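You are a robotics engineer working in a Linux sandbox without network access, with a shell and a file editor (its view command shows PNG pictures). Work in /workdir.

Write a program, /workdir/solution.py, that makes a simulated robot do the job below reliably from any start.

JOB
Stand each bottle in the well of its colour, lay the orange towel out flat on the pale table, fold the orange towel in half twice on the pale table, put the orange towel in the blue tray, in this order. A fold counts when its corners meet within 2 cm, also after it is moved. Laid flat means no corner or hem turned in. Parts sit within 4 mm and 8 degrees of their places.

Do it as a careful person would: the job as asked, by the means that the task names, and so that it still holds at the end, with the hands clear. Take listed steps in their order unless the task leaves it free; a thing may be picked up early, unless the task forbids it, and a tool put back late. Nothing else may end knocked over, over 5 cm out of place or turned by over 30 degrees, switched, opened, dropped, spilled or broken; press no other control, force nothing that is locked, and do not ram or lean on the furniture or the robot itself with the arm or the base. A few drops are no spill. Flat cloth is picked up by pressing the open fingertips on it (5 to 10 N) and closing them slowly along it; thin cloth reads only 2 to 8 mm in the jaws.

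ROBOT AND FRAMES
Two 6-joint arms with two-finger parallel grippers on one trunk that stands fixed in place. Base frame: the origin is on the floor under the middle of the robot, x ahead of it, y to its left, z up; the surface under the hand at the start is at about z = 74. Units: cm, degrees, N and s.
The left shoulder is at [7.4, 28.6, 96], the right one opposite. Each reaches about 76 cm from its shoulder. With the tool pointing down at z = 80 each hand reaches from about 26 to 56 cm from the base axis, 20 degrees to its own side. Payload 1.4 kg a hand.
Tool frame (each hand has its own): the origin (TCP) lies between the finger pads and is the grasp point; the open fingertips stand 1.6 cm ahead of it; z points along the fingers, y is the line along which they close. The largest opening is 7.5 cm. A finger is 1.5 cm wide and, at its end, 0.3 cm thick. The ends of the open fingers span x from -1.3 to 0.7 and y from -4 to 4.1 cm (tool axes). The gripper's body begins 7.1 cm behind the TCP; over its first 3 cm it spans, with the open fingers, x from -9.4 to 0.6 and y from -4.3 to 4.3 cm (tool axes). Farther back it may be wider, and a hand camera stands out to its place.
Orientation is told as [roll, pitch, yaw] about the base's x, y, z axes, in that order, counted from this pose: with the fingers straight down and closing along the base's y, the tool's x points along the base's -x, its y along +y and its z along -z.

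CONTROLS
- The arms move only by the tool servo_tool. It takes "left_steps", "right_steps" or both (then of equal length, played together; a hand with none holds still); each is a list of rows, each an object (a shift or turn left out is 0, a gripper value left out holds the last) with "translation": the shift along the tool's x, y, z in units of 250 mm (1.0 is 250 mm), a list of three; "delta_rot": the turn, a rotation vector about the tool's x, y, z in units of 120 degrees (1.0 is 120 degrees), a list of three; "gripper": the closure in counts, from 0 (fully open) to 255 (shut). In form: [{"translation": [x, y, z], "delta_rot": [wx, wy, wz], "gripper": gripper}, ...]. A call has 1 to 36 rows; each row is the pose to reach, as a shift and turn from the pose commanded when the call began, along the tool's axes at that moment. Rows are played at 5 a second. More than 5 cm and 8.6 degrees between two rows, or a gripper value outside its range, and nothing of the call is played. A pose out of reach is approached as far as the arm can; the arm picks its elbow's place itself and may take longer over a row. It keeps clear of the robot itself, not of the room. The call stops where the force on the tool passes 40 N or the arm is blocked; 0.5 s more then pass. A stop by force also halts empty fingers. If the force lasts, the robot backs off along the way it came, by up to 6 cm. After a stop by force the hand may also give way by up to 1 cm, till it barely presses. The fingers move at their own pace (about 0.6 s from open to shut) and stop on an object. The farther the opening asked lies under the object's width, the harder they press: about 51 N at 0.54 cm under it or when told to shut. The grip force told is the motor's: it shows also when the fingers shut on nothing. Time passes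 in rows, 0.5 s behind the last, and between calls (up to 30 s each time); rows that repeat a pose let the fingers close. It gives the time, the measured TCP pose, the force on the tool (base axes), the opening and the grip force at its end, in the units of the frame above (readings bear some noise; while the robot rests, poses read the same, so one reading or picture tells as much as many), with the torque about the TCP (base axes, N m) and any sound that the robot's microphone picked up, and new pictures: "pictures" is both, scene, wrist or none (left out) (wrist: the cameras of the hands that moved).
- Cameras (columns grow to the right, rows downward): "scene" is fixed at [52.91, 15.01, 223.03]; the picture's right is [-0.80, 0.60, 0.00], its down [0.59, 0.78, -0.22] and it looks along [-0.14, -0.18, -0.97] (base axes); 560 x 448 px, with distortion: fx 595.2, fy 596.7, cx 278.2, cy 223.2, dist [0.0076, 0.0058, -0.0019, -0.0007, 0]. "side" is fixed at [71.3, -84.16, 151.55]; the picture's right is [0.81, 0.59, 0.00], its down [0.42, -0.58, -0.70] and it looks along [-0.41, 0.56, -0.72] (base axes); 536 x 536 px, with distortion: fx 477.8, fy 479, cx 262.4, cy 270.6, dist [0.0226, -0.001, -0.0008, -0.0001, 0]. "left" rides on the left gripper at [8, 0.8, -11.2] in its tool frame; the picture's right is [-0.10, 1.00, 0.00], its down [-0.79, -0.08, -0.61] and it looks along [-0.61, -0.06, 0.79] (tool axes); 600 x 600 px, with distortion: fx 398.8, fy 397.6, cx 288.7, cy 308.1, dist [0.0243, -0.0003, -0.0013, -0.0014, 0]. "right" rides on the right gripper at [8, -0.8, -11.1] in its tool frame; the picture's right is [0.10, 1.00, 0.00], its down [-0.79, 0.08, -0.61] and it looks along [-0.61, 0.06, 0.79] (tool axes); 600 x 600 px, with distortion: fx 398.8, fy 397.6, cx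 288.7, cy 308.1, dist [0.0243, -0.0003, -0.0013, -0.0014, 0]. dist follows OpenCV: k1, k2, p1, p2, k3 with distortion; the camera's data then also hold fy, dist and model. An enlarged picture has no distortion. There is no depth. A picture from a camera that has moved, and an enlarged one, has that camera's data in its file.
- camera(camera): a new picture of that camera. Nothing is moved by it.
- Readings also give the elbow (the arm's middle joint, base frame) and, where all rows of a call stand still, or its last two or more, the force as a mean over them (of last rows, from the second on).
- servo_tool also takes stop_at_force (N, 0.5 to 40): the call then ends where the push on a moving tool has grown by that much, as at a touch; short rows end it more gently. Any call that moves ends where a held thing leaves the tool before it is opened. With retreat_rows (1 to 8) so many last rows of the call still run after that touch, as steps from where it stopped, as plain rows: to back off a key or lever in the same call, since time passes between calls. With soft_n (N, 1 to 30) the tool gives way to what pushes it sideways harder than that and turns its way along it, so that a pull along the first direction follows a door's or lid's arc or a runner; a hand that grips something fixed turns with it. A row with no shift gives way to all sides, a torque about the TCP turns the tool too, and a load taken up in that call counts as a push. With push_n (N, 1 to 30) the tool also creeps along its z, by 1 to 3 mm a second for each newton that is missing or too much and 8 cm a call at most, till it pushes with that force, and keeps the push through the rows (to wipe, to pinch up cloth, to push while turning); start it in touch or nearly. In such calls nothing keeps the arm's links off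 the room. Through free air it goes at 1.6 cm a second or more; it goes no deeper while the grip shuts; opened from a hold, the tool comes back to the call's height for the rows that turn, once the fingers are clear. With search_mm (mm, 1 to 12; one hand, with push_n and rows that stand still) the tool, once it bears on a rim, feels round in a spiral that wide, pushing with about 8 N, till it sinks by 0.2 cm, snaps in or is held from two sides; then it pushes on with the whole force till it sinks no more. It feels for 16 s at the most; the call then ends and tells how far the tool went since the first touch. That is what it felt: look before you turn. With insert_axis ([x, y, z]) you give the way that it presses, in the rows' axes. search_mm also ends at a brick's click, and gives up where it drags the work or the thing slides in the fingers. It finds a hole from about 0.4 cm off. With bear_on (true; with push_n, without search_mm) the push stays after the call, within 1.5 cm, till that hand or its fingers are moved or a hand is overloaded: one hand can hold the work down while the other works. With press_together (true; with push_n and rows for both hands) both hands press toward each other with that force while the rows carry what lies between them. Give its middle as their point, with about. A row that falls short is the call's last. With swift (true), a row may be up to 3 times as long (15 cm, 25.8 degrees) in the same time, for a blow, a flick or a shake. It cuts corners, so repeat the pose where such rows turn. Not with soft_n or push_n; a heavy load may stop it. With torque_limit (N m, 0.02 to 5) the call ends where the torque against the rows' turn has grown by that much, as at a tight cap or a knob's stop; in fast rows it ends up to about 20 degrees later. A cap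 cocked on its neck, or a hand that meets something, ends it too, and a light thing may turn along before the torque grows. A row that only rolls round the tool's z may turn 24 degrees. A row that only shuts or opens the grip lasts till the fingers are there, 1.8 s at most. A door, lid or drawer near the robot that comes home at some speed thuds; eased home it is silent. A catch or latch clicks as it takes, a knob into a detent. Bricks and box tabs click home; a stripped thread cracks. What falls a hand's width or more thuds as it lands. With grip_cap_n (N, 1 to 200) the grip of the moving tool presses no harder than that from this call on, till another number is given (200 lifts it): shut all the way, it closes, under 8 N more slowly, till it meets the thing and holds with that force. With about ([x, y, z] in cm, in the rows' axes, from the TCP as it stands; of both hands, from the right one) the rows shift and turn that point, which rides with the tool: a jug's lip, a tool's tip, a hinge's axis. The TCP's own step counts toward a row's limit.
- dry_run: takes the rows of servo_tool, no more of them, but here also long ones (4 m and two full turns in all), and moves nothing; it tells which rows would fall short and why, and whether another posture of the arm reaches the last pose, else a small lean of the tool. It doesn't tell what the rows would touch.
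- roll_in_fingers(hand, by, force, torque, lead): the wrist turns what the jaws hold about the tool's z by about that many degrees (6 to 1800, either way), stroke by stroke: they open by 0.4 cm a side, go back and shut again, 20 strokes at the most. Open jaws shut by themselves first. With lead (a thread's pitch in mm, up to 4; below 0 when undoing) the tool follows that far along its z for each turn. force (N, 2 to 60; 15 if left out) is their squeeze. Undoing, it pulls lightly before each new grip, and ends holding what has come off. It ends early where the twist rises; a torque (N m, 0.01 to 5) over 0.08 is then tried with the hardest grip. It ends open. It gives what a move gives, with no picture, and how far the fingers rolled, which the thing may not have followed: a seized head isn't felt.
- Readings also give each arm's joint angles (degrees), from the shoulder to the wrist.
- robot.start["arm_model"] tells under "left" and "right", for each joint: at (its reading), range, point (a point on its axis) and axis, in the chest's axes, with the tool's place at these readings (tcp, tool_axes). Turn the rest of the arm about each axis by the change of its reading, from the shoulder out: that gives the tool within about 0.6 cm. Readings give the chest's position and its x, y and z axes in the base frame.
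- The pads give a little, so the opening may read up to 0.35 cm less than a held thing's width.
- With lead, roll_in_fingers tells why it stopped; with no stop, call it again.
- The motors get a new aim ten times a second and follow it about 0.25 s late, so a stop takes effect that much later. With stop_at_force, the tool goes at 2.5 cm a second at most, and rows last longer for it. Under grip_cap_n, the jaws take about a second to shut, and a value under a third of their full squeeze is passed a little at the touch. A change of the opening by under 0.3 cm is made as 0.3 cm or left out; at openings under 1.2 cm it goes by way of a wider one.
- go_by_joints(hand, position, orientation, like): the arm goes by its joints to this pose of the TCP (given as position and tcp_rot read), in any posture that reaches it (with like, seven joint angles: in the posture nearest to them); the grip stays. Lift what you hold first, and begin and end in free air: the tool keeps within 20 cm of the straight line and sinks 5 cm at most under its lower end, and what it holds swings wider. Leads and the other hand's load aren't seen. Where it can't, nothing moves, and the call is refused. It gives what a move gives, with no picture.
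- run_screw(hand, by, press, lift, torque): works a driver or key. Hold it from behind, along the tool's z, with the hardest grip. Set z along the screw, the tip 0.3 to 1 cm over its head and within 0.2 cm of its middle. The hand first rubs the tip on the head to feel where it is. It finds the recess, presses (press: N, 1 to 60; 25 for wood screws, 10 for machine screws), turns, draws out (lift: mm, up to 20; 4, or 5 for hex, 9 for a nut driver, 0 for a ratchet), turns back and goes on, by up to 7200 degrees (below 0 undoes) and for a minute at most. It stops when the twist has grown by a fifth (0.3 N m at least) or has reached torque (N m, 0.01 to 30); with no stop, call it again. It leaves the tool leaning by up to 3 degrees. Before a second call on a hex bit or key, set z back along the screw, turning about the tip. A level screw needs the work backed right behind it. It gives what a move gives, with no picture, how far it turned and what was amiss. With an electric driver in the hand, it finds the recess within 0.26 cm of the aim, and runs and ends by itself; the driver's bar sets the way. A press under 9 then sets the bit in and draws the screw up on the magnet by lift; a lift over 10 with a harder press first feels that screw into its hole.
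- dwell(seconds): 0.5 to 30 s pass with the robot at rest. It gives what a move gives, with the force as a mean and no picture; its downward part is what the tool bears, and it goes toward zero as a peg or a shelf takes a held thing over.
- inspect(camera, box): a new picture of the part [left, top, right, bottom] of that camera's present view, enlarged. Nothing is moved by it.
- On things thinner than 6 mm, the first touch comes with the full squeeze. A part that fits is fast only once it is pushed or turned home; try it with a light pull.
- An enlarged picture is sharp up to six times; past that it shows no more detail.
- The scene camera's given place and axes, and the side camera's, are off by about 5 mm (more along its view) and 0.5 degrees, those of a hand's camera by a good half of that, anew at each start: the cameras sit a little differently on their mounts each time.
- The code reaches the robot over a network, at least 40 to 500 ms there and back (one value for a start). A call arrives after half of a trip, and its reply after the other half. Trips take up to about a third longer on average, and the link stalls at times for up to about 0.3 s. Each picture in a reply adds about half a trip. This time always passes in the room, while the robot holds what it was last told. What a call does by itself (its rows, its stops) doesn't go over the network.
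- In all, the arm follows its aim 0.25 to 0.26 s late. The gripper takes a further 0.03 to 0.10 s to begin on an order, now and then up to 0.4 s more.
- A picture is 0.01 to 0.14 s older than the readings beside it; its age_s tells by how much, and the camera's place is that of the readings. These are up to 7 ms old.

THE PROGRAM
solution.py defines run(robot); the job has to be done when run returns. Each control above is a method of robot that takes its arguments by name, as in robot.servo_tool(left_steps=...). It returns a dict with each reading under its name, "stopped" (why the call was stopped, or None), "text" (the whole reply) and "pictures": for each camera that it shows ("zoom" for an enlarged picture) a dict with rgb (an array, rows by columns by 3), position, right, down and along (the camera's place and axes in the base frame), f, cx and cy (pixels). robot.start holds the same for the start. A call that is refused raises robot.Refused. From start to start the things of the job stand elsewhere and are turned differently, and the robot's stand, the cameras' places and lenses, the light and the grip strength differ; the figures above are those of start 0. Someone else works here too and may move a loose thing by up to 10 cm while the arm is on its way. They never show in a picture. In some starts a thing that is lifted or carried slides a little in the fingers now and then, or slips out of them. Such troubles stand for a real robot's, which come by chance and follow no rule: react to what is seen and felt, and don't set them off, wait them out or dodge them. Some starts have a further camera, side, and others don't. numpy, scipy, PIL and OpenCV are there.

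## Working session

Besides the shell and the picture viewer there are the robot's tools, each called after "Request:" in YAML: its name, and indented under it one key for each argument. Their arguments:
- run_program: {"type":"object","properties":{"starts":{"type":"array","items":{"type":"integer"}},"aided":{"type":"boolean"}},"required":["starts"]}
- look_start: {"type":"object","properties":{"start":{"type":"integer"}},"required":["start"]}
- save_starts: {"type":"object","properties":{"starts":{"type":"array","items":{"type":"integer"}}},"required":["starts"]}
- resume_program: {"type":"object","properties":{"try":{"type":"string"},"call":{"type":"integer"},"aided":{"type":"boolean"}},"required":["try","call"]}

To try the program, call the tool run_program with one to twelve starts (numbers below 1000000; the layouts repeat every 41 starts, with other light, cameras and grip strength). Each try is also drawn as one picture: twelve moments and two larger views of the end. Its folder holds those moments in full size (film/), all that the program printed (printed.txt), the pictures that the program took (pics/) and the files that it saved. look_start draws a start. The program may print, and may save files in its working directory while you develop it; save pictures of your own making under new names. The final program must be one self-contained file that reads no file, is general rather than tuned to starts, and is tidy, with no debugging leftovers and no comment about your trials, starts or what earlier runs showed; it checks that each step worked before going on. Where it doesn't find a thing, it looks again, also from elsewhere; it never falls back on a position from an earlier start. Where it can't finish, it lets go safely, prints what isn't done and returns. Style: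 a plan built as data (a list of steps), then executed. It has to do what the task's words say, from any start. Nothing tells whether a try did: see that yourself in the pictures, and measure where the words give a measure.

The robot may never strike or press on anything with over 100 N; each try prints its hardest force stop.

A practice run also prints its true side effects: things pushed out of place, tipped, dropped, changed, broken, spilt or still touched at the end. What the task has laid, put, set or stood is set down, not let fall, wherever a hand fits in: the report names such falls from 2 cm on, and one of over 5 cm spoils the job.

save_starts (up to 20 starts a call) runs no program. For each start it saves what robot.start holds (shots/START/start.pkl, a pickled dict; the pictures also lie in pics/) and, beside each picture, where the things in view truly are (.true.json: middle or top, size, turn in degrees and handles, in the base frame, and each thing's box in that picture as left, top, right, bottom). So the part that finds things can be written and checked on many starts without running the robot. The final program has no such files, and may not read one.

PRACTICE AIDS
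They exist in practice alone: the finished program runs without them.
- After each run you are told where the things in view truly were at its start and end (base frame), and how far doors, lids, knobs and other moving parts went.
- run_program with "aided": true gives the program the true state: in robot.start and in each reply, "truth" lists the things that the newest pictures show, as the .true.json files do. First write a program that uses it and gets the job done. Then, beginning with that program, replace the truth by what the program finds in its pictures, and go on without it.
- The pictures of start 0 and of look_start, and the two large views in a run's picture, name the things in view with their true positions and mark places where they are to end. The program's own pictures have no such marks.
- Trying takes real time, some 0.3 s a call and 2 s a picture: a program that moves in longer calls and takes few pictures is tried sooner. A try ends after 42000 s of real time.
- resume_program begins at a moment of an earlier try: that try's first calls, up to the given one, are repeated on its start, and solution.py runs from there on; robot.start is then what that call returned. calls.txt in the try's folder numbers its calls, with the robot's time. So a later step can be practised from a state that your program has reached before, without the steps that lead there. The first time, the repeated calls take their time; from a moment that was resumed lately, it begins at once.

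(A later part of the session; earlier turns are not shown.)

```bash
cd /workdir && sed -i 's/placed(room.tray, \[-14.5, 0, 6\])/placed(room.tray, [-5, 0, 8])/' src/p8_towel.py && python3 dev/build.py tv && ONLY=put dev/w.sh; cd /tmp; V=1 ONLY=put python3 /workdir/dev/w1.py 0 15 26 28 | cut -c1-200 | head -40; grep carry /tmp/log.txt | tail -44 | cut -c1-150
```

```text
2680 lines
0 0 gap 4.0 [ 23.8 -11. ] 4.0 [('end', 0.2), ('end', 32.8)] 36s sim 1s cpu
1 0 gap 5.9 [ 23.  -14.5] 0.0 [('end', 0.1), ('end', 32.1)] 37s sim 1s cpu
2 0 gap 4.5 [ 23.8 -13. ] -4.0 [('end', 0.1), ('end', 2.9)] 38s sim 1s cpu
3 0 gap 4.1 [ 23.8 -16.5] -4.0 [('end', 0.1), ('end', 1.6)] 39s sim 1s cpu
4 0 gap 5.8 [ 23. -12.] 0.0 [('end', 0.1), ('end', 2.9)] 38s sim 1s cpu
5 6 gap 4.6 [ 23. -15.] 0.0 [('end', 0.7), ('end', 9.5)] 37s sim 1s cpu
6 4.5 gap 4.8 [23.8 -6.5] -4.0 [('end', 0.1), ('end', inf)] 38s sim 1s cpu
7 0 gap 5.7 [ 23. -11.] 0.0 [('end', 0.1), ('end', inf)] 36s sim 1s cpu
8 10 gap 3.9 [ 23.8 -18.5] 4.0 [('end', 1.6), ('end', 31.4)] 36s sim 1s cpu
9 0 gap 5.8 [ 23.  -17.5] 0.0 [('end', 0.1), ('end', 31.4)] 34s sim 1s cpu
10 0 gap 5.8 [23.  -9.5] 0.0 [('end', 0.1), ('end', 33.1)] 37s sim 1s cpu
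11 0 gap 5.7 [ 23. -15.] 0.0 [('end', 0.1), ('end', 32.0)] 37s sim 1s cpu
12 6 gap 4.5 [ 23.8 -12.5] -4.0 [('end', 0.1), ('end', 3.1)] 38s sim 1s cpu
13 0 gap 4.7 [ 23.8 -12. ] -4.0 [('end', 0.4), ('end', 4.7)] 37s sim 1s cpu
14 6 gap 4.7 [ 23. -13.] 0.0 [('end', 0.1), ('end', 5.2)] 36s sim 1s cpu
15 0 gap 6.1 [ 23.  -11.5] 0.0 [('end', 0.1), ('end', 10.5)] 36s sim 1s cpu
16 0 gap 5.9 [23.  -6.5] 0.0 [('end', 0.1), ('end', inf)] 37s sim 1s cpu
17 0 gap 5.9 [23. -5.] 0.0 [('end', 0.1), ('end', inf)] 37s sim 1s cpu
18 0 gap 6.0 [ 23.  -16.5] 0.0 [('end', 0.1), ('end', 4.5)] 42s sim 1s cpu
19 0 gap 6.3 [23.  -4.5] 0.0 [('end', 0.1), ('end', inf)] 38s sim 1s cpu
20 6 gap 4.9 [ 23.  -16.5] 0.0 [('end', 0.6), ('end', 5.7)] 37s sim 1s cpu
21 0 gap 5.3 [23.  -8.5] 0.0 [('end', 0.1), ('end', 14.6)] 36s sim 1s cpu
22 0 gap 5.7 [ 23. -13.] 0.0 [('end', 0.1), ('end', 2.4)] 38s sim 1s cpu
23 0 gap 5.5 [ 23.8 -19.5] -4.0 [('end', 0.1), ('end', 3.4)] 38s sim 1s cpu
24 4.5 gap 4.7 [ 23. -19.] 0.0 [('end', 0.8), ('end', 6.6)] 39s sim 1s cpu
25 0 gap 5.9 [23. -8.] 0.0 [('end', 0.1), ('end', 4.2)] 38s sim 1s cpu
26 3 gap 4.6 [ 23. -13.] 0.0 [('end', 0.1), ('end', 3.7)] 38s sim 1s cpu
27 4.5 gap 4.4 [24.6 -3.5] -8.0 [('end', 0.1), ('end', inf)] 40s sim 1s cpu
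28 0 gap 5.5 [23. -8.] 0.0 [('end', 0.1), ('end', 12.1)] 36s sim 1s cpu
29 7.5 gap 5.1 [ 23.8 -14.5] 4.0 [('end', 0.8), ('end', 9.4)] 36s sim 1s cpu
end [ 53.06 -23.69  74.  ] 0.2304 2.4144708477014145 [ 0.19  0.27 -0.94]
end [51.01  5.64 74.  ] 32.82715697214573 9.786152031757235 [ 0.68 -0.15 -0.72]
dragged [array([ 0.29,  0.  , -1.85])]
layers 1 [ 5.58 -0.29  3.62]
  carry [('r', array([ 52.53, -16.21,  85.  ]), array([0., 0., 0.]))] 0.017111699246970088
  carry [('r', array([ 52.15, -10.72,  95.  ]), array([ -0., -15.,  -0.]))] 1.033097851225265
  carry [('r', array([ 51.73,  -4.74, 106.  ]), array([ 15., -15.,   0.]))] 2.0891106684155685
  carry [('r', array([ 46.05, -40.23, 106.  ]), array([-15.,   0.,   0.]))] 1.342087469744464
  carry [('r', array([ 46.05, -40.23, 100.  ]), array([0., 0., 0.]))] 0.04044273518586822
  carry [('r', array([ 41.44, -42.19,  96.  ]), array([0., 0., 0.]))] 0.046022343875192426
  carry [('r', array([ 31.32, -46.49,  88.  ]), array([0., 0., 0.]))] 0.12530169573656047
  carry [('r', array([ 26.99, -48.32,  79.  ]), array([ 0., 15.,  0.]))] 1.0298843772097694
  carry [('r', array([ 25.8 , -48.83,  76.8 ]), array([ 0., 15.,  0.]))] 1.074656114837177
  carry [('r', array([ 24.42, -49.42,  76.6 ]), array([ 0., 15.,  0.]))] 2.804123869817297
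IN TRAY 0.0 [22.12 10.67  0.  ] [42.28 42.11  0.  ]
0 0 gap 4.0 [ 23.8 -11. ] 4.0 [('end', 0.2), ('end', 32.8)] 36s sim 1s cpu
end [ 51.3 -26.2  74. ] 0.0576 -0.7906250979512159 [ 0.1   0.26 -0.96]
end [51.3  3.2 74. ] 10.502526260013315 4.898838070435947 [ 0.59 -0.21 -0.78]
dragged [array([ 0.15, -0.  , -1.9 ])]
layers 1 [ 5.6  -0.14  3.58]
  carry [('r', array([ 51.3, -18.7,  85. ]), array([0., 0., 0.]))] 0.018745135742883712
  carry [('r', array([ 51.3, -13.2,  95. ]), array([  0., -15.,   0.]))] 1.0325514041394557
  carry [('r', array([ 51.3,  -7.2, 106. ]), array([ 15., -15., -15.]))] 3.0661521600613106
  carry [('r', array([ 48.79, -47.59, 106.  ]), array([  0., -15.,  -0.]))] 1.2311484432344562
  carry [('r', array([ 48.79, -47.59, 100.  ]), array([0., 0., 0.]))] 0.1918115646191284
  carry [('r', array([ 43.79, -47.77,  96.  ]), array([0., 0., 0.]))] 0.08723256096378255
  carry [('r', array([ 32.8 , -48.15,  88.  ]), array([0., 0., 0.]))] 0.1632670952535432
  carry [('r', array([ 28.1 , -48.32,  79.  ]), array([0., 0., 0.]))] 0.066172149910652
  carry [('r', array([ 26.8 , -48.36,  76.8 ]), array([0., 0., 0.]))] 0.4316962837042469
  carry [('r', array([ 25.31, -48.41,  76.6 ]), array([ 0., 15., -0.]))] 1.0327791140960214
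IN TRAY 0.0 [12.16 21.1   0.  ] [24.38 50.87  0.  ]
15 0 gap 6.1 [ 23.  -11.5] 0.0 [('end', 0.1), ('end', 10.5)] 36s sim 1s cpu
end [ 51.3 -27.7  74. ] 0.0576 -0.7906250979512159 [ 0.1   0.26 -0.96]
end [51.3  1.7 74. ] 3.6893996890573684 4.898838070435947 [ 0.59 -0.21 -0.78]
dragged [array([ 0.15, -0.  , -1.9 ])]
layers 1 [ 5.6  -0.14  3.58]
  carry [('r', array([ 51.3, -20.2,  85. ]), array([0., 0., 0.]))] 0.01820457523115641
  carry [('r', array([ 51.3, -14.7,  95. ]), array([  0., -15.,   0.]))] 1.0344938423516998
  carry [('r', array([ 51.3,  -8.7, 106. ]), array([ 15., -15., -15.]))] 3.06516112621628
  carry [('r', array([ 46.23, -53.76, 106.  ]), array([  0., -15.,  -0.]))] 1.3351103433155522grep: /tmp/log.txt: No such file or directory
```

```bash
cd /workdir && cat > src/pv.py <<'EOF'
CAP=600
_fold_over=fold_over
def fold_over(rig,room,fold):
    global PICS
    PICS=fold.layers>1
    _fold_over(rig,room,fold)
_flatten=flatten_towel
def flatten_towel(rig,room):
    global PICS
    PICS=False
    _flatten(rig,room)
EOF
python3 dev/mkvar.py '[([1,10,2,13],dict(way=[(14.5,32),(14.5,26),(9.5,22)])),([3,9,11,6],dict(way=[(18.5,31),(18,28.5),(12,25),(8,21.5)])),([4,12,5,7],dict(way=[(16,32),(15.5,28.5),(7,22)]))]' && python3 dev/build.py pv var && cp -r src src_bak078
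```

```text
12
2696 lines
```

Request:
run_program:
  starts: [1,10,2,13,3,9,11,6,4,12,5,7]
  aided: true

```text
start 1: the program ran to its end; ended at 675 s after 346 calls; force stops 0; side effects: drip towel is still touched; picture: runs/078_start1/film.png
truly, at the start (base frame, cm): white bottle holder middle [42.2, 18.8, 76.3], turned 99.0 degrees; green treatment bottle middle [22.5, 14.3, 75.4], turned -95.0 degrees; blue treatment bottle middle [33.1, 31.7, 78.9], turned -95.0 degrees; yellow treatment bottle middle [32.4, 14.5, 78.9], turned 77.0 degrees; purple treatment bottle middle [23.4, 23.0, 75.4], turned -79.0 degrees; red treatment bottle middle [32.7, 26.5, 78.9], turned -95.0 degrees; orange towel middle [45.4, -12.2, 76.6], its own corners [[54.3, -11.2, 74.3], [49.4, -0.2, 74.3], [42.5, 0.2, 75.2], [36.4, -21.6, 74.3]], 23% lying open; pale table top [55.0, -29.2, 74.0], turned 90.0 degrees; towel tray top [41.8, -51.8, 74.4], turned -81.0 degrees; small project board middle [37.7, 20.8, 74.4], turned -95.0 degrees
truly, at the end (base frame, cm): white bottle holder middle [42.2, 18.8, 76.3], turned 99.0 degrees; green treatment bottle middle [43.7, 9.4, 79.4], turned -142.0 degrees; blue treatment bottle middle [43.0, 14.1, 79.4], turned -85.0 degrees; yellow treatment bottle middle [42.4, 18.8, 79.4], turned 100.0 degrees; purple treatment bottle middle [41.6, 23.6, 79.4], turned 10.0 degrees; red treatment bottle middle [40.9, 28.4, 79.4], turned -100.0 degrees; orange towel middle [35.8, -15.9, 110.0], its own corners [[34.8, 3.7, 96.9], [34.5, 8.6, 117.0], [31.8, -34.5, 106.8], [37.6, -40.9, 105.7]], 17% lying open; pale table top [55.0, -29.2, 74.0], turned 90.0 degrees; towel tray top [41.8, -51.9, 74.4], turned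 -81.0 degrees
lay the towel out flat: stopped in row 6 (left hand): the held thing left the tool; the commanded pose is now the measured one
lay the towel out flat: no tip of the towel is in reach
capped

start 10: the program ran to its end; ended at 517 s after 308 calls; force stops 0; side effects: none; picture: runs/078_start10/film.png
truly, at the start (base frame, cm): white bottle holder middle [45.3, 24.2, 76.3], turned -90.0 degrees; green treatment bottle middle [37.9, 16.4, 78.9], turned -61.0 degrees; blue treatment bottle middle [33.8, 26.9, 78.9], turned -10.0 degrees; yellow treatment bottle middle [26.3, 10.6, 75.5], turned 97.0 degrees; purple treatment bottle middle [26.3, 31.7, 75.4], turned -89.0 degrees; red treatment bottle middle [39.5, 25.5, 78.9], turned -164.0 degrees; orange towel middle [37.0, -18.4, 76.3], its own corners [[46.6, -17.7, 74.3], [39.5, -7.4, 74.3], [29.9, -6.1, 77.4], [27.7, -29.0, 74.5]], 30% lying open; pale table top [55.0, -29.2, 74.0], turned 90.0 degrees; towel tray top [43.9, -53.8, 74.4], turned -79.0 degrees; small project board middle [40.3, 24.2, 74.4], turned -90.0 degrees; blue tray middle [43.9, -53.8, 75.7], turned -79.0 degrees
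truly, at the end (base frame, cm): white bottle holder middle [45.3, 24.2, 76.3], turned -90.0 degrees; green treatment bottle middle [45.4, 33.6, 79.4], turned -46.0 degrees; blue treatment bottle middle [45.4, 28.9, 79.4], turned 5.0 degrees; yellow treatment bottle middle [45.3, 24.0, 79.4], turned 61.0 degrees; purple treatment bottle middle [45.3, 19.4, 79.4], turned 86.0 degrees; red treatment bottle middle [45.2, 14.5, 79.4], turned -149.0 degrees; orange towel middle [44.5, -53.1, 75.6], its own corners [[31.5, -60.9, 75.3], [58.4, -57.1, 74.7], [58.4, -54.2, 74.7], [31.7, -61.1, 74.7]], 28% lying open; pale table top [55.0, -29.2, 74.0], turned 90.0 degrees; towel tray top [43.9, -53.8, 74.4], turned -79.0 degrees; blue tray middle [43.9, -53.8, 75.7], turned -79.0 degrees; small project board middle [40.3, 24.2, 74.4], turned -90.0 degrees
stand each bottle in its well: the green bottle is not where it was
The job is done.

start 2: the program ran to its end; ended at 763 s after 455 calls; force stops 0; side effects: none; picture: runs/078_start2/film.png
truly, at the start (base frame, cm): white bottle holder middle [46.1, 17.3, 76.3], turned -96.0 degrees; green treatment bottle middle [37.7, 18.7, 78.9], turned -87.0 degrees; blue treatment bottle middle [24.8, 32.8, 75.4], turned -86.0 degrees; yellow treatment bottle middle [38.3, 9.1, 78.9], turned 84.0 degrees; purple treatment bottle middle [25.3, 23.3, 75.4], turned -92.0 degrees; red treatment bottle middle [44.6, 33.3, 78.9], turned -111.0 degrees; orange towel middle [39.8, -19.7, 76.1], its own corners [[49.2, -21.7, 74.3], [44.4, -11.1, 74.3], [38.6, -7.0, 76.5], [25.6, -27.2, 74.5]], 30% lying open; pale table top [55.0, -29.2, 74.0], turned 90.0 degrees; towel tray top [39.4, -49.1, 74.4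], turned -108.0 degrees; small project board middle [39.7, 21.2, 74.4], turned -86.0 degrees; blue tray middle [39.4, -49.1, 75.7], turned -108.0 degrees
truly, at the end (base frame, cm): white bottle holder middle [46.1, 17.2, 76.3], turned -96.0 degrees; green treatment bottle middle [47.2, 26.6, 79.4], turned -64.0 degrees; blue treatment bottle middle [46.6, 22.1, 79.4], turned 175.0 degrees; yellow treatment bottle middle [46.3, 17.4, 79.4], turned 104.0 degrees; purple treatment bottle middle [45.6, 12.6, 79.4], turned 173.0 degrees; red treatment bottle middle [45.2, 7.7, 79.4], turned -120.0 degrees; orange towel middle [52.3, -13.3, 75.2], its own corners [[56.6, -27.4, 75.0], [57.8, 1.1, 75.4], [57.9, 1.4, 74.9], [57.2, -28.0, 74.3]], 27% lying open; pale table top [55.0, -29.2, 74.0], turned 90.0 degrees; towel tray top [39.5, -49.2, 74.4], turned -108.0 degrees; blue tray middle [39.5, -49.2, 75.7], turned -108.0 degrees; small project board middle [39.8, 21.2, 74.4], turned -86.0 degrees
stand each bottle in its well: no grip takes the green bottle to its well
capped

start 13: the program ran to its end; ended at 630 s after 374 calls; force stops 0; side effects: drip towel is still touched; picture: runs/078_start13/film.png
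truly, at the start (base frame, cm): white bottle holder middle [43.4, 20.4, 76.3], turned -91.0 degrees; green treatment bottle middle [34.6, 20.2, 78.9], turned -92.0 degrees; blue treatment bottle middle [24.7, 17.2, 75.4], turned 82.0 degrees; yellow treatment bottle middle [37.7, 25.5, 78.9], turned -84.0 degrees; purple treatment bottle middle [23.6, 27.2, 75.4], turned 89.0 degrees; red treatment bottle middle [29.8, 32.6, 78.9], turned 13.0 degrees; orange towel middle [43.4, -13.8, 76.3], its own corners [[53.1, -15.5, 74.3], [47.8, -4.5, 74.3], [40.6, -0.3, 75.6], [30.6, -23.1, 74.5]], 30% lying open; pale table top [55.0, -29.2, 74.0], turned 90.0 degrees; towel tray top [39.0, -45.3, 74.4], turned -96.0 degrees; small project board middle [38.4, 20.5, 74.4], turned -91.0 degrees; blue tray middle [39.0, -45.3, 75.7], turned -96.0 degrees
truly, at the end (base frame, cm): white bottle holder middle [43.4, 20.4, 76.3], turned -91.0 degrees; green treatment bottle middle [43.8, 30.0, 79.4], turned -11.0 degrees; blue treatment bottle middle [43.7, 25.0, 79.4], turned 104.0 degrees; yellow treatment bottle middle [43.3, 20.4, 79.4], turned -85.0 degrees; purple treatment bottle middle [43.2, 15.8, 79.4], turned 138.0 degrees; red treatment bottle middle [43.2, 10.9, 79.4], turned -28.0 degrees; orange towel middle [38.4, -19.1, 75.8], its own corners [[51.1, -21.7, 78.7], [39.5, -14.9, 74.5], [41.1, -17.1, 74.3], [50.8, -22.3, 76.8]], 24% lying open; pale table top [55.0, -29.2, 74.0], turned 90.0 degrees; towel tray top [39.0, -45.3, 74.4], turned -96.0 degrees; blue tray middle [39.0, -45.3, 75.7], turned -96.0 degrees; small project board middle [38.4, 20.5, 74.4], turned -91.0 degrees
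stand each bottle in its well: stopped in row 4 (left hand): the held thing left the tool; the commanded pose is now the measured one
stand each bottle in its well: stopped in row 3 (left hand): the held thing left the tool; the commanded pose is now the measured one
stand each bottle in its well: stopped in row 4 (left hand): the held thing left the tool; the commanded pose is now the measured one
stand each bottle in its well: stopped in row 4 (left hand): the held thing left the tool; the commanded pose is now the measured one
lay the towel out flat: the towel's corners are out of reach
capped

start 3: the program ran to its end; ended at 619 s after 344 calls; force stops 0; side effects: drip towel is still touched; picture: runs/078_start3/film.png
truly, at the start (base frame, cm): white bottle holder middle [40.6, 24.0, 76.3], turned -78.0 degrees; green treatment bottle middle [36.4, 7.2, 78.9], turned 128.0 degrees; blue treatment bottle middle [28.3, 33.6, 75.4], turned -8.0 degrees; yellow treatment bottle middle [28.9, 14.8, 78.9], turned 100.0 degrees; purple treatment bottle middle [42.7, 7.7, 78.9], turned 132.0 degrees; red treatment bottle middle [30.5, 21.4, 78.9], turned -98.0 degrees; orange towel middle [38.9, -24.3, 76.2], its own corners [[48.3, -25.7, 74.3], [42.6, -15.4, 74.3], [36.8, -11.0, 74.3], [25.9, -32.5, 74.5]], 29% lying open; pale table top [55.0, -34.3, 74.0], turned 90.0 degrees; towel tray top [47.6, -54.4, 74.4], turned -116.0 degrees; small project board middle [35.2, 15.5, 74.4], turned -98.0 degrees; blue tray middle [47.6, -54.4, 75.7], turned -116.0 degrees
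truly, at the end (base frame, cm): white bottle holder middle [40.7, 24.1, 76.3], turned -78.0 degrees; green treatment bottle middle [38.8, 33.6, 79.4], turned 169.0 degrees; blue treatment bottle middle [39.6, 28.9, 79.4], turned -154.0 degrees; yellow treatment bottle middle [40.8, 23.9, 79.4], turned 130.0 degrees; purple treatment bottle middle [41.7, 19.4, 79.4], turned -109.0 degrees; red treatment bottle middle [42.6, 14.5, 79.4], turned -99.0 degrees; orange towel middle [31.8, -4.1, 76.0], its own corners [[50.4, -5.2, 77.4], [34.8, 3.9, 76.2], [24.3, -0.3, 74.3], [29.2, 7.3, 75.4]], 30% lying open; pale table top [55.0, -34.3, 74.0], turned 90.0 degrees; towel tray top [47.5, -54.4, 74.4], turned -116.0 degrees; small project board middle [35.3, 15.5, 74.4], turned -98.0 degrees; blue tray middle [47.5, -54.4, 75.7], turned -116.0 degrees
stand each bottle in its well: stopped in row 5 (left hand): the held thing left the tool; the commanded pose is now the measured one
stand each bottle in its well: the left hand missed the blue bottle
capped

start 9: the program ran to its end; ended at 654 s after 353 calls; force stops 0; side effects: drip towel is still touched; picture: runs/078_start9/film.png
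truly, at the start (base frame, cm): white bottle holder middle [39.9, 16.7, 76.3], turned -88.0 degrees; green treatment bottle middle [29.6, 11.1, 78.9], turned -88.0 degrees; blue treatment bottle middle [25.7, 20.1, 78.9], turned -21.0 degrees; yellow treatment bottle middle [30.8, 3.9, 78.9], turned 156.0 degrees; purple treatment bottle middle [31.0, 19.9, 78.9], turned 99.0 degrees; red treatment bottle middle [20.6, 8.6, 75.4], turned 91.0 degrees; orange towel middle [32.2, -23.2, 76.2], its own corners [[41.1, -23.7, 74.3], [34.7, -13.2, 74.3], [26.4, -10.9, 77.2], [22.1, -33.0, 74.3]], 29% lying open; pale table top [50.0, -34.3, 74.0], turned 90.0 degrees; towel tray top [37.1, -58.0, 74.4], turned -65.0 degrees; small project board middle [34.9, 16.5, 74.4], turned -88.0 degrees; blue tray middle [37.1, -58.0, 75.7], turned -65.0 degrees
truly, at the end (base frame, cm): white bottle holder middle [39.9, 16.7, 76.3], turned -88.0 degrees; green treatment bottle middle [39.8, 26.1, 79.4], turned -55.0 degrees; blue treatment bottle middle [39.6, 21.5, 79.4], turned -178.0 degrees; yellow treatment bottle middle [39.9, 16.5, 79.4], turned 173.0 degrees; purple treatment bottle middle [39.9, 11.7, 79.4], turned -58.0 degrees; red treatment bottle middle [40.1, 7.0, 79.4], turned -29.0 degrees; orange towel middle [52.5, -18.2, 75.6], its own corners [[54.3, -33.1, 74.3], [59.3, -4.0, 74.5], [59.6, -5.6, 74.9], [52.9, -33.7, 74.4]], 25% lying open; pale table top [50.0, -34.3, 74.0], turned 90.0 degrees; towel tray top [37.1, -58.0, 74.4], turned -65.0 degrees; small project board middle [34.9, 16.5, 74.4], turned -88.0 degrees
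stand each bottle in its well: stopped in row 3 (left hand): the held thing left the tool; the commanded pose is now the measured one
stand each bottle in its well: the left hand missed the purple bottle
capped

start 11: the program ran to its end; ended at 669 s after 378 calls; force stops 3, the hardest at 40 N; side effects: none; picture: runs/078_start11/film.png
truly, at the start (base frame, cm): white bottle holder middle [42.6, 19.4, 76.3], turned -87.0 degrees; green treatment bottle middle [28.9, 15.6, 78.9], turned -141.0 degrees; blue treatment bottle middle [31.6, 30.8, 78.9], turned 25.0 degrees; yellow treatment bottle middle [32.7, 8.4, 78.9], turned -87.0 degrees; purple treatment bottle middle [36.7, 17.8, 78.9], turned 15.0 degrees; red treatment bottle middle [30.2, 23.9, 78.9], turned 21.0 degrees; orange towel middle [38.7, -17.5, 76.5], its own corners [[47.2, -16.7, 74.3], [39.1, -7.1, 74.3], [38.0, -8.1, 76.3], [30.3, -28.1, 74.3]], 23% lying open; pale table top [55.0, -29.2, 74.0], turned 90.0 degrees; towel tray top [48.2, -51.1, 74.4], turned -78.0 degrees; small project board middle [37.6, 19.1, 74.4], turned -87.0 degrees
truly, at the end (base frame, cm): white bottle holder middle [42.6, 19.4, 76.3], turned -87.0 degrees; green treatment bottle middle [42.1, 28.9, 79.4], turned -103.0 degrees; blue treatment bottle middle [42.3, 24.0, 79.4], turned 14.0 degrees; yellow treatment bottle middle [42.7, 19.3, 79.4], turned -68.0 degrees; purple treatment bottle middle [43.0, 14.5, 79.4], turned -143.0 degrees; red treatment bottle middle [43.2, 9.9, 79.4], turned 35.0 degrees; orange towel middle [52.4, -18.5, 74.7], its own corners [[33.5, -35.0, 74.6], [31.1, -6.1, 74.4], [61.8, -2.2, 76.1], [55.4, -28.8, 75.8]], 76% lying open; pale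 table top [55.0, -29.2, 74.0], turned 90.0 degrees; towel tray top [48.2, -51.1, 74.4], turned -78.0 degrees; small project board middle [37.7, 19.1, 74.4], turned -87.0 degrees
stand each bottle in its well: stopped in row 3 (left hand): the held thing left the tool; the commanded pose is now the measured one
stand each bottle in its well: stopped in row 3 (left hand): the held thing left the tool; the commanded pose is now the measured one
stand each bottle in its well: stopped in row 3 (left hand): the held thing left the tool; the commanded pose is now the measured one
capped

start 6: the program ran to its end; ended at 663 s after 400 calls; force stops 0; side effects: towel tray was pushed out of place; drip towel is still touched; picture: runs/078_start6/film.png
truly, at the start (base frame, cm): white bottle holder middle [46.3, 24.2, 76.3], turned 96.0 degrees; green treatment bottle middle [36.6, 36.8, 78.9], turned 87.0 degrees; blue treatment bottle middle [36.1, 49.4, 75.5], turned 172.0 degrees; yellow treatment bottle middle [35.8, 21.3, 78.9], turned -87.0 degrees; purple treatment bottle middle [44.2, 42.6, 78.9], turned 178.0 degrees; red treatment bottle middle [37.2, 43.8, 78.9], turned -112.0 degrees; orange towel middle [46.3, -8.6, 76.3], its own corners [[55.5, -7.9, 74.3], [47.2, 1.2, 74.3], [38.4, 1.6, 78.1], [38.9, -21.4, 74.4]], 27% lying open; pale table top [55.0, -19.2, 74.0], turned 90.0 degrees; towel tray top [45.7, -39.9, 74.4], turned -110.0 degrees; small project board middle [40.7, 32.0, 74.4], turned -87.0 degrees; blue tray middle [45.7, -39.9, 75.7], turned -110.0 degrees
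truly, at the end (base frame, cm): white bottle holder middle [46.3, 24.2, 76.3], turned 96.0 degrees; green treatment bottle middle [47.4, 14.7, 79.4], turned 66.0 degrees; blue treatment bottle middle [46.6, 19.3, 79.4], turned -140.0 degrees; yellow treatment bottle middle [46.2, 24.3, 79.4], turned -81.0 degrees; purple treatment bottle middle [45.7, 28.9, 79.4], turned 124.0 degrees; red treatment bottle middle [45.1, 33.6, 79.4], turned -119.0 degrees; orange towel middle [53.2, -9.4, 75.2], its own corners [[55.7, -23.9, 74.9], [58.9, 3.1, 75.5], [58.8, 3.6, 74.9], [55.6, -23.9, 74.3]], 27% lying open; pale table top [55.0, -19.2, 74.0], turned 90.0 degrees; towel tray top [46.2, -45.0, 74.4], turned -117.0 degrees; blue tray middle [46.2, -45.0, 75.7], turned -117.0 degrees; small project board middle [40.7, 32.0, 74.4], turned -87.0 degrees; folded teal t-shirt middle [37.9, -81.9, 76.9], turned -89.0 degrees; folded teal t-shirt middle [39.6, -81.4, 74.9], turned -91.0 degrees
capped

start 4: the program ran to its end; ended at 494 s after 319 calls; force stops 0; side effects: none; picture: runs/078_start4/film.png
truly, at the start (base frame, cm): white bottle holder middle [44.4, 22.1, 76.3], turned -88.0 degrees; green treatment bottle middle [30.7, 33.8, 78.9], turned -176.0 degrees; blue treatment bottle middle [37.3, 33.7, 78.9], turned 178.0 degrees; yellow treatment bottle middle [25.8, 12.1, 75.4], turned -90.0 degrees; purple treatment bottle middle [25.0, 21.0, 75.4], turned -89.0 degrees; red treatment bottle middle [38.7, 18.8, 78.9], turned 2.0 degrees; orange towel middle [48.8, -18.5, 76.2], its own corners [[57.8, -18.0, 74.3], [49.9, -8.6, 74.3], [44.1, -5.4, 75.5], [37.6, -28.9, 74.5]], 30% lying open; pale table top [55.0, -29.2, 74.0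], turned 90.0 degrees; towel tray top [39.5, -53.4, 74.4], turned -112.0 degrees; small project board middle [39.4, 22.0, 74.4], turned -88.0 degrees
truly, at the end (base frame, cm): white bottle holder middle [44.4, 22.1, 76.3], turned -88.0 degrees; green treatment bottle middle [44.1, 31.6, 79.4], turned -176.0 degrees; blue treatment bottle middle [44.2, 27.0, 79.4], turned 165.0 degrees; yellow treatment bottle middle [44.4, 22.3, 79.4], turned 106.0 degrees; purple treatment bottle middle [44.4, 17.3, 79.4], turned 153.0 degrees; red treatment bottle middle [44.5, 12.3, 79.4], turned 33.0 degrees; orange towel middle [40.1, -51.9, 75.6], its own corners [[24.7, -52.2, 75.0], [51.4, -60.7, 74.7], [52.8, -59.1, 74.7], [25.2, -52.8, 74.7]], 28% lying open; pale table top [55.0, -29.2, 74.0], turned 90.0 degrees; towel tray top [39.5, -53.4, 74.4], turned -112.0 degrees; blue tray middle [39.5, -53.4, 75.7], turned -112.0 degrees; small project board middle [39.4, 22.0, 74.4], turned -88.0 degrees
The job is done.

start 12: the program ran to its end; ended at 705 s after 368 calls; force stops 0; side effects: towel tray was pushed out of place; picture: runs/078_start12/film.png
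truly, at the start (base frame, cm): white bottle holder middle [44.7, 19.0, 76.3], turned -92.0 degrees; green treatment bottle middle [34.0, 14.2, 78.9], turned -92.0 degrees; blue treatment bottle middle [35.8, 36.8, 75.4], turned -174.0 degrees; yellow treatment bottle middle [33.8, 9.0, 78.9], turned -92.0 degrees; purple treatment bottle middle [34.2, 19.4, 78.9], turned -92.0 degrees; red treatment bottle middle [25.9, 32.1, 75.4], turned -93.0 degrees; orange towel middle [43.6, -19.0, 76.2], its own corners [[52.9, -18.7, 74.3], [46.9, -7.7, 74.3], [40.5, -5.7, 74.7], [32.1, -26.5, 74.5]], 29% lying open; pale table top [55.0, -29.2, 74.0], turned 90.0 degrees; towel tray top [37.3, -43.7, 74.4], turned -111.0 degrees; blue tray middle [37.3, -43.7, 75.7], turned -111.0 degrees; small project board middle [39.7, 19.2, 74.4], turned -92.0 degrees
truly, at the end (base frame, cm): white bottle holder middle [44.7, 19.0, 76.3], turned -92.0 degrees; green treatment bottle middle [45.2, 28.5, 79.4], turned -62.0 degrees; blue treatment bottle middle [44.8, 23.7, 79.4], turned -153.0 degrees; yellow treatment bottle middle [44.8, 18.8, 79.4], turned 25.0 degrees; purple treatment bottle middle [44.5, 14.1, 79.4], turned -94.0 degrees; red treatment bottle middle [44.5, 9.5, 79.4], turned 163.0 degrees; orange towel middle [51.8, -18.1, 75.2], its own corners [[54.4, -33.3, 74.3], [58.7, -4.1, 74.3], [58.6, -4.6, 74.9], [54.7, -32.9, 74.9]], 27% lying open; pale table top [55.0, -29.2, 74.0], turned 90.0 degrees; towel tray top [35.0, -49.0, 74.4], turned -111.0 degrees; blue tray middle [35.0, -49.0, 75.7], turned -111.0 degrees; small project board middle [39.8, 19.2, 74.4], turned -92.0 degrees
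stand each bottle in its well: the blue bottle does not go into its well
capped

start 5: the program ran to its end; ended at 643 s after 360 calls; force stops 0; side effects: none; picture: runs/078_start5/film.png
truly, at the start (base frame, cm): white bottle holder middle [46.7, 17.2, 76.3], turned 84.0 degrees; green treatment bottle middle [37.3, 15.7, 78.9], turned -4.0 degrees; blue treatment bottle middle [29.0, 34.2, 78.9], turned 99.0 degrees; yellow treatment bottle middle [23.8, 18.9, 75.4], turned 87.0 degrees; purple treatment bottle middle [32.3, 5.8, 75.4], turned 1.0 degrees; red treatment bottle middle [22.9, 27.0, 75.4], turned -88.0 degrees; orange towel middle [43.9, -14.3, 76.3], its own corners [[53.4, -16.0, 74.3], [47.9, -5.4, 74.3], [41.7, -1.5, 74.3], [32.6, -25.2, 74.4]], 29% lying open; pale table top [55.0, -29.2, 74.0], turned 90.0 degrees; towel tray top [40.7, -42.1, 74.4], turned -84.0 degrees; small project board middle [38.2, 22.9, 74.4], turned -89.0 degrees; blue tray middle [40.7, -42.1, 75.7], turned -84.0 degrees
truly, at the end (base frame, cm): white bottle holder middle [46.7, 17.2, 76.3], turned 84.0 degrees; green treatment bottle middle [45.6, 7.5, 79.4], turned -24.0 degrees; blue treatment bottle middle [46.0, 12.5, 79.4], turned 63.0 degrees; yellow treatment bottle middle [46.6, 17.1, 79.4], turned 68.0 degrees; purple treatment bottle middle [47.2, 22.0, 79.4], turned -67.0 degrees; red treatment bottle middle [47.8, 26.6, 79.4], turned -157.0 degrees; orange towel middle [40.6, -39.8, 75.6], its own corners [[27.9, -47.4, 75.2], [54.5, -42.6, 74.7], [54.8, -41.0, 74.7], [27.8, -47.4, 74.7]], 28% lying open; pale table top [55.0, -29.2, 74.0], turned 90.0 degrees; towel tray top [40.7, -42.0, 74.4], turned -85.0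 degrees; small project board middle [38.2, 22.9, 74.4], turned -89.0 degrees; blue tray middle [40.7, -42.0, 75.7], turned -85.0 degrees
The job is done.

start 7: the program ran to its end; ended at 616 s after 347 calls; force stops 0; side effects: none; picture: runs/078_start7/film.png
truly, at the start (base frame, cm): white bottle holder middle [42.7, 35.1, 76.3], turned -106.0 degrees; green treatment bottle middle [45.7, 15.0, 78.9], turned -13.0 degrees; blue treatment bottle middle [23.2, 35.1, 75.4], turned -89.0 degrees; yellow treatment bottle middle [23.2, 19.1, 75.4], turned 93.0 degrees; purple treatment bottle middle [34.3, 10.3, 78.9], turned -41.0 degrees; red treatment bottle middle [32.0, 28.0, 78.9], turned -87.0 degrees; orange towel middle [42.6, -12.8, 76.1], its own corners [[52.1, -14.5, 74.3], [46.8, -3.7, 74.3], [40.5, 0.1, 76.6], [30.2, -21.7, 74.5]], 30% lying open; pale table top [55.0, -29.2, 74.0], turned 90.0 degrees; towel tray top [38.4, -48.6, 74.4], turned -89.0 degrees; small project board middle [37.8, 23.1, 74.4], turned -87.0 degrees; blue tray middle [38.4, -48.6, 75.7], turned -89.0 degrees
truly, at the end (base frame, cm): white bottle holder middle [42.7, 35.0, 76.3], turned -106.0 degrees; green treatment bottle middle [45.4, 44.4, 79.4], turned 28.0 degrees; blue treatment bottle middle [44.2, 39.6, 79.4], turned -121.0 degrees; yellow treatment bottle middle [42.9, 35.0, 79.4], turned -16.0 degrees; purple treatment bottle middle [41.4, 30.5, 79.4], turned -13.0 degrees; red treatment bottle middle [39.9, 25.8, 79.4], turned -91.0 degrees; orange towel middle [38.9, -48.0, 75.5], its own corners [[24.4, -54.1, 75.2], [53.6, -51.3, 74.9], [52.7, -50.2, 74.7], [25.3, -54.5, 74.7]], 29% lying open; pale table top [55.0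, -29.2, 74.0], turned 90.0 degrees; towel tray top [38.4, -48.6, 74.4], turned -89.0 degrees; blue tray middle [38.4, -48.6, 75.7], turned -89.0 degrees; small project board middle [37.8, 23.1, 74.4], turned -87.0 degrees
stand each bottle in its well: the green bottle is not where it was
The job is done.
```

```bash
cd /workdir && cat > dev/p1.py <<'EOF'
#!/usr/bin/env python3
# p1.py RUNNO: parallel folds; top hem corner minus bottom hem corner (out over hems, left), and log lines
import sys,re,os,glob,numpy as np
np.set_printoptions(precision=1,suppress=True,linewidth=220,floatmode='fixed',sign=' ')
def true(l): return np.array(re.search(r'TRUE \[(.*?)\]',l)[1].split(),float).reshape(4,3)
for d in sorted(sum((glob.glob(f'/workdir/runs/{r}*') for r in sys.argv[1:]),[])):
    L=open(d+'/log.txt').read().split('\n');order=None;print(os.path.basename(d));tag='';last=None;step=''
    for i,l in enumerate(L):
        if 'STEP' in l: step=re.sub(r'^\[.*?\] STEP ','',l)
        if 'STEP lay' in l:
            if order is not None: print('    ',l)
            order=None
        if '] layers' in l and 'again' not in step and 'fold' in step and last is not None:
            c=last;near=np.argsort(c[:,0])[:2];far=np.argsort(c[:,0])[2:];near=near[np.argsort(-c[near,1])];far=far[np.argsort(-c[far,1])]
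            order=[far[0],near[0],near[1],far[1]]
        if order is not None:
            if 'layers' in l: tag+=' jaw'+re.search(r'layers (\[.*?\]|\S+)',re.sub(r'array|np.float64|[(),]','',l))[1]
            if re.search('TROUBLE|MEASURED|IN TRAY',l): tag+=' | '+re.sub(r'^\[.*?\] |array|np.float64|[(),]|EASURED','',l)[:70]
        if 'TRUE' in l:
            last=true(l);m=re.search(r'TOWEL area (\S+) at \[(.*?)\] (\S+) sides \[(.*?)\] ragged (\S+)',L[i-1])
            if order is None or not m: continue
            c=last[order];dd=lambda i,j:np.hypot(*(c[i]-c[j])[:2]);S=np.array(m[4].split(),float)
            y=(c[0]-c[3])[:2];y/=np.linalg.norm(y);x=np.array([y[1],-y[0]]);r=lambda a,b:np.array([(c[a]-c[b])[:2]@x,(c[a]-c[b])[:2]@y,c[a,2]-74])
            top=re.sub(r'^\[.*?\] TOP ','',L[i+1]) if 'TOP' in L[i+1] else ''
            bared=max(np.linalg.norm(np.array(v.split(),float)) for v in re.findall(r'\[(.*?)\]',top))
            print('  ',l[:11],'F2' if 'again' in step else step[:2],'L',r(1,0),'R',r(2,3),'w %.1f %.1f'%(dd(0,3),dd(1,2)),S,'rag',m[5],'bared %.1f'%bared,re.sub(r' +',' ',tag)[:200])
            tag=''
    print('    ',tag) if tag else 0
EOF
python3 dev/p1.py 078
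```

```text
078_start1
078_start10
   [250 434s]  fo L [ 0.9 -0.6  1.0] R [-0.4 -0.8  1.1] w 29.2 29.4 [ 29.6  22.1  29.1  22.8] rag 0.64 bared 0.7  jaw[0.41 0.58] | M 1 [ 0.43 -0.76] [-0.4 0.43] 0.87
   [277 471s]  F2 L [ 0.8 -0.6  0.6] R [-0.6 -0.7  0.9] w 29.3 29.4 [ 29.5  11.1  28.8  10.8] rag 0.51 bared 0.7  jaw[0.87 0.64] | M 2 [ 0.43 -0.76] [-0.4 0.43] [ 1.24 -0.83] [-0.08 0.54] 1.5
   [306 515s]  pu L [ 2.8 -0.7  0.7] R [-0.2 -0.1  1.3] w 27.6 27.2 [ 10.6  29.3  12.4  29.0] rag 0.94 bared 0.6  jaw1.36
      | IN TRAY 1.0 [-14.34  -5.97   0.  ] [15.68  7.25  0.  ]
078_start11
   [278 456s]  fo L [ 0.8 -0.4  2.1] R [-0.2  0.4  2.0] w 29.3 28.5 [ 29.4  22.3  28.9  22.3] rag 0.72 bared 0.4  jaw[0.43 0.58] | M 1 [ 0.64 -0.09] [-0.05 -0.48] 0.65
   [305 491s]  F2 L [ 0.8 -0.1  0.9] R [ 0.0  0.4  0.9] w 29.4 28.9 [ 30.0  10.8  29.2  12.6] rag 1.08 bared 1.1  jaw[0.49 0.75] | M 2 [ 0.64 -0.09] [-0.05 -0.48] [ 2.35 -0.16] [1.03 0.03] 2.36
     [307 491s] STEP lay the towel out flat 3
078_start12
   [339 662s]  fo L [ 0.1 -0.9  1.0] R [ 0.2  0.7  1.5] w 29.5 27.9 [ 29.5  22.3  29.1  22.4] rag 0.38 bared 0.8  jaw[0.43 0.38] | M 1 [ 0.32 -0.71] [ 0.23 -0.54] 0.78
   [366 703s]  F2 L [-0.0 -0.5  0.9] R [ 0.2  0.4  0.9] w 29.5 28.6 [ 29.4  11.6  29.3  11.2] rag 0.34 bared 0.4  jaw[0.72 0.97] | M 2 [ 0.32 -0.71] [ 0.23 -0.54] [ 0.54 -0.13] [ 2.07 -0.36] 2.1
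     [368 703s] STEP lay the towel out flat 3
078_start13
   [313 515s]  fo L [-1.1 -0.2  0.9] R [-0.7  0.3  1.1] w 28.9 28.4 [ 29.8  22.4  28.8  22.4] rag 0.3 bared 0.9  jaw[0.3 0.39] | M 1 [ 0.23 -0.3 ] [-0.6 -0.53] 0.8
   [340 550s]  F2 L [-1.1 -0.1  0.8] R [-0.9  0.2  1.0] w 29.5 29.2 [ 29.7  12.3  28.3  11.4] rag 0.99 bared 1.0  jaw[0.48 0.75] | M 2 [ 0.23 -0.3 ] [-0.6 -0.53] [0.38 0.32] [ 1.84 -1.04] 2.49
     [342 550s] STEP lay the towel out flat 5
078_start2
   [426 731s]  fo L [-0.2 -0.4  2.0] R [-0.3  0.7  1.4] w 29.2 28.1 [ 29.7  22.3  29.0  22.1] rag 0.67 bared 0.9  jaw[0.42 0.4] | M 1 [-0.3 -0.35] [-0.41 -0.77] 0.87
   [453 762s]  F2 L [-0.1 -0.3  1.4] R [-0.6  0.6  1.0] w 29.4 28.5 [ 30.0  10.9  29.0  12.1] rag 1.02 bared 1.8  jaw[0.66 0.47] | M 2 [-0.3 -0.35] [-0.41 -0.77] [ 0.89 -1.68] [0.12 0.39] 1.9
     [455 762s] STEP lay the towel out flat 7
078_start3
   [254 444s]  fo L [-0.4  0.2  2.3] R [ 0.3  1.1  1.1] w 29.2 28.3 [ 29.5  22.4  29.0  22.4] rag 0.83 bared 1.0  jaw[0.41 0.41] | M 1 [-0. 0.08] [ 0.15 -1.14] 1.15
   [281 481s]  F2 L [-0.2  0.4  1.7] R [ 0.2  1.0  0.8] w 29.6 29.0 [ 29.4  10.6  29.5  11.2] rag 0.83 bared 0.9  jaw[0.49 0.7] | M 2 [-0. 0.08] [ 0.15 -1.14] [ 0.15 -0.24] [-0.01 0.14] 1.29
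   [308 526s]  pu L [ 2.9 -0.3  0.7] R [-0.0 -0.2  1.2] w 29.2 29.2 [ 10.8  28.8  14.7  28.1] rag 1.02 bared 0.7  jaw1.38
     [310 526s] STEP lay the towel out flat 3
      | IN TRAY 1.0 [-14.32  -7.01   0.  ] [15.35  7.75  0.  ]
078_start4
   [263 417s]  fo L [ 0.4 -1.0  2.2] R [-0.3  0.4  1.4] w 29.7 28.3 [ 29.8  22.4  28.9  22.5] rag 0.65 bared 0.5  jaw[0.44 0.41] | M 1 [ 0.63 -0.6 ] [ 0.06 -0.32] 0.87
   [290 451s]  F2 L [ 0.8 -0.7  1.1] R [-0.3  0.1  0.9] w 29.6 28.9 [ 29.5  11.1  29.1  11.1] rag 0.77 bared 0.5  jaw[0.51 0.78] | M 2 [ 0.63 -0.6 ] [ 0.06 -0.32] [ 1.03 -0.27] [0.86 0.15] 1.07
   [317 493s]  pu L [ 1.9 -1.0  0.7] R [-0.5 -0.6  1.0] w 28.3 28.0 [ 10.5  29.6  12.1  28.6] rag 0.52 bared 0.5  jaw1.34
      | IN TRAY 1.0 [-14.58  -5.22   0.  ] [15.92  9.12  0.  ]
078_start5
   [291 527s]  fo L [-0.0 -1.8  1.6] R [ 0.0  0.4  1.4] w 29.4 27.2 [ 29.8  22.2  29.3  21.9] rag 0.49 bared 1.3  jaw[0.36 0.4] | M 1 [-0.07 -1.36] [ 0.08 -0.59] 1.37
   [319 571s]  F2 L [ 0.1 -1.5  1.1] R [-0.0  0.4  0.9] w 29.0 27.2 [ 29.8  10.8  28.9  11.0] rag 0.58 bared 0.6  jaw[0.48 0.84] | M 2 [-0.07 -1.36] [ 0.08 -0.59] [ 1.44 -0.63] [0.23 0.06] 1.68
   [347 620s]  pu L [ 1.5 -0.8  0.7] R [-0.1  0.1  1.2] w 27.9 27.0 [ 10.5  29.1  12.6  28.9] rag 0.52 bared 0.2  jaw1.32
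   [358 640s]  pu L [ 1.5 -0.7  0.7] R [ 0.0  0.1  1.2] w 27.7 27.0 [ 10.3  29.3  12.4  29.1] rag 0.58 bared 0.2  | IN TRAY 1.0 [-14.64 -4.92 0. ] [15.41 9.38 0. ]
078_start6
   [365 614s]  fo L [-0.0 -0.7  2.4] R [ 0.1  0.2  1.4] w 29.4 28.5 [ 29.9  22.3  29.1  22.1] rag 0.44 bared 0.5  jaw[0.4 0.62] | M 1 [ 0.15 -0.4 ] [-0.08 -0.12] 0.43
   [392 649s]  F2 L [ 0.3 -0.3  1.0] R [ 0.0  0.0  0.9] w 29.5 29.2 [ 29.4  12.5  29.3  12.4] rag 0.66 bared 0.8  jaw[0.72 0.8] | M 2 [ 0.15 -0.4 ] [-0.08 -0.12] [ 2.23 -0.77] [2.01 0.33] 2.36
     [394 649s] STEP lay the towel out flat 7
078_start7
   [288 526s]  fo L [ 0.2 -0.5  2.0] R [-0.3 -0.1  0.9] w 29.2 28.8 [ 29.3  22.6  28.7  22.6] rag 0.6 bared 0.5  jaw[0.58 0.59] | M 1 [ 0.09 -0.32] [-0.31 -0.09] 0.33
   [315 565s]  F2 L [ 0.5 -0.4  1.0] R [-0.3 -0.2  0.8] w 29.4 29.3 [ 29.1  11.3  28.4  11.3] rag 0.59 bared 0.5  jaw[0.47 0.67] | M 2 [ 0.09 -0.32] [-0.31 -0.09] [ 1.57 -0.63] [0.26 0.08] 1.69
   [345 614s]  pu L [ 1.2  0.7  0.9] R [-0.5 -0.8  1.2] w 27.7 29.3 [ 10.8  29.4  12.3  29.1] rag 0.65 bared 0.6  jaw1.25
      | IN TRAY 1.0 [-14.73  -5.69   0.  ] [15.79  7.83  0.  ]
078_start9
   [319 598s]  fo L [ 0.5 -1.8  1.4] R [-1.3 -0.8  0.5] w 29.7 28.8 [ 29.6  22.6  29.3  22.3] rag 1.36 bared 1.5  jaw[0.4 0.59] | M 1 [ 0.44 -1.58] [-0.96 0.63] 1.64
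   [346 638s]  F2 L [ 0.4 -1.7  0.9] R [-1.3 -1.0  0.4] w 29.3 28.7 [ 29.9  11.4  30.1  10.9] rag 0.39 bared 1.0  jaw[0.48 0.55] | M 2 [ 0.44 -1.58] [-0.96 0.63] [ 1.75 -0.89] [0.43 1.03] 1.96
     [348 638s] STEP lay the towel out flat 3
```

```bash
cd /workdir && cat dev/s2.py; python3 dev/s2.py 6 330 078_start10:250:308
```

```text
#!/usr/bin/env python3
# s2.py cols size run:first:last ... [-- names]
import sys;sys.path.insert(0,'/workdir/dev')
from s import *
a=sys.argv[3:];names=a[a.index('--')+1:] if '--' in a else [];a=a[:a.index('--')] if '--' in a else a
I=[(r.split('start')[1]+':%d%s'%(n,k[0]),im) for r,f,l in (x.split(':') for x in a) for n,im,k in items(r,int(f),int(l),names)]
montage([i[1] for i in I],int(sys.argv[1]),'/workdir/viz/a.jpg',[i[0] for i in I],int(sys.argv[2]));print(len(I))
24
```

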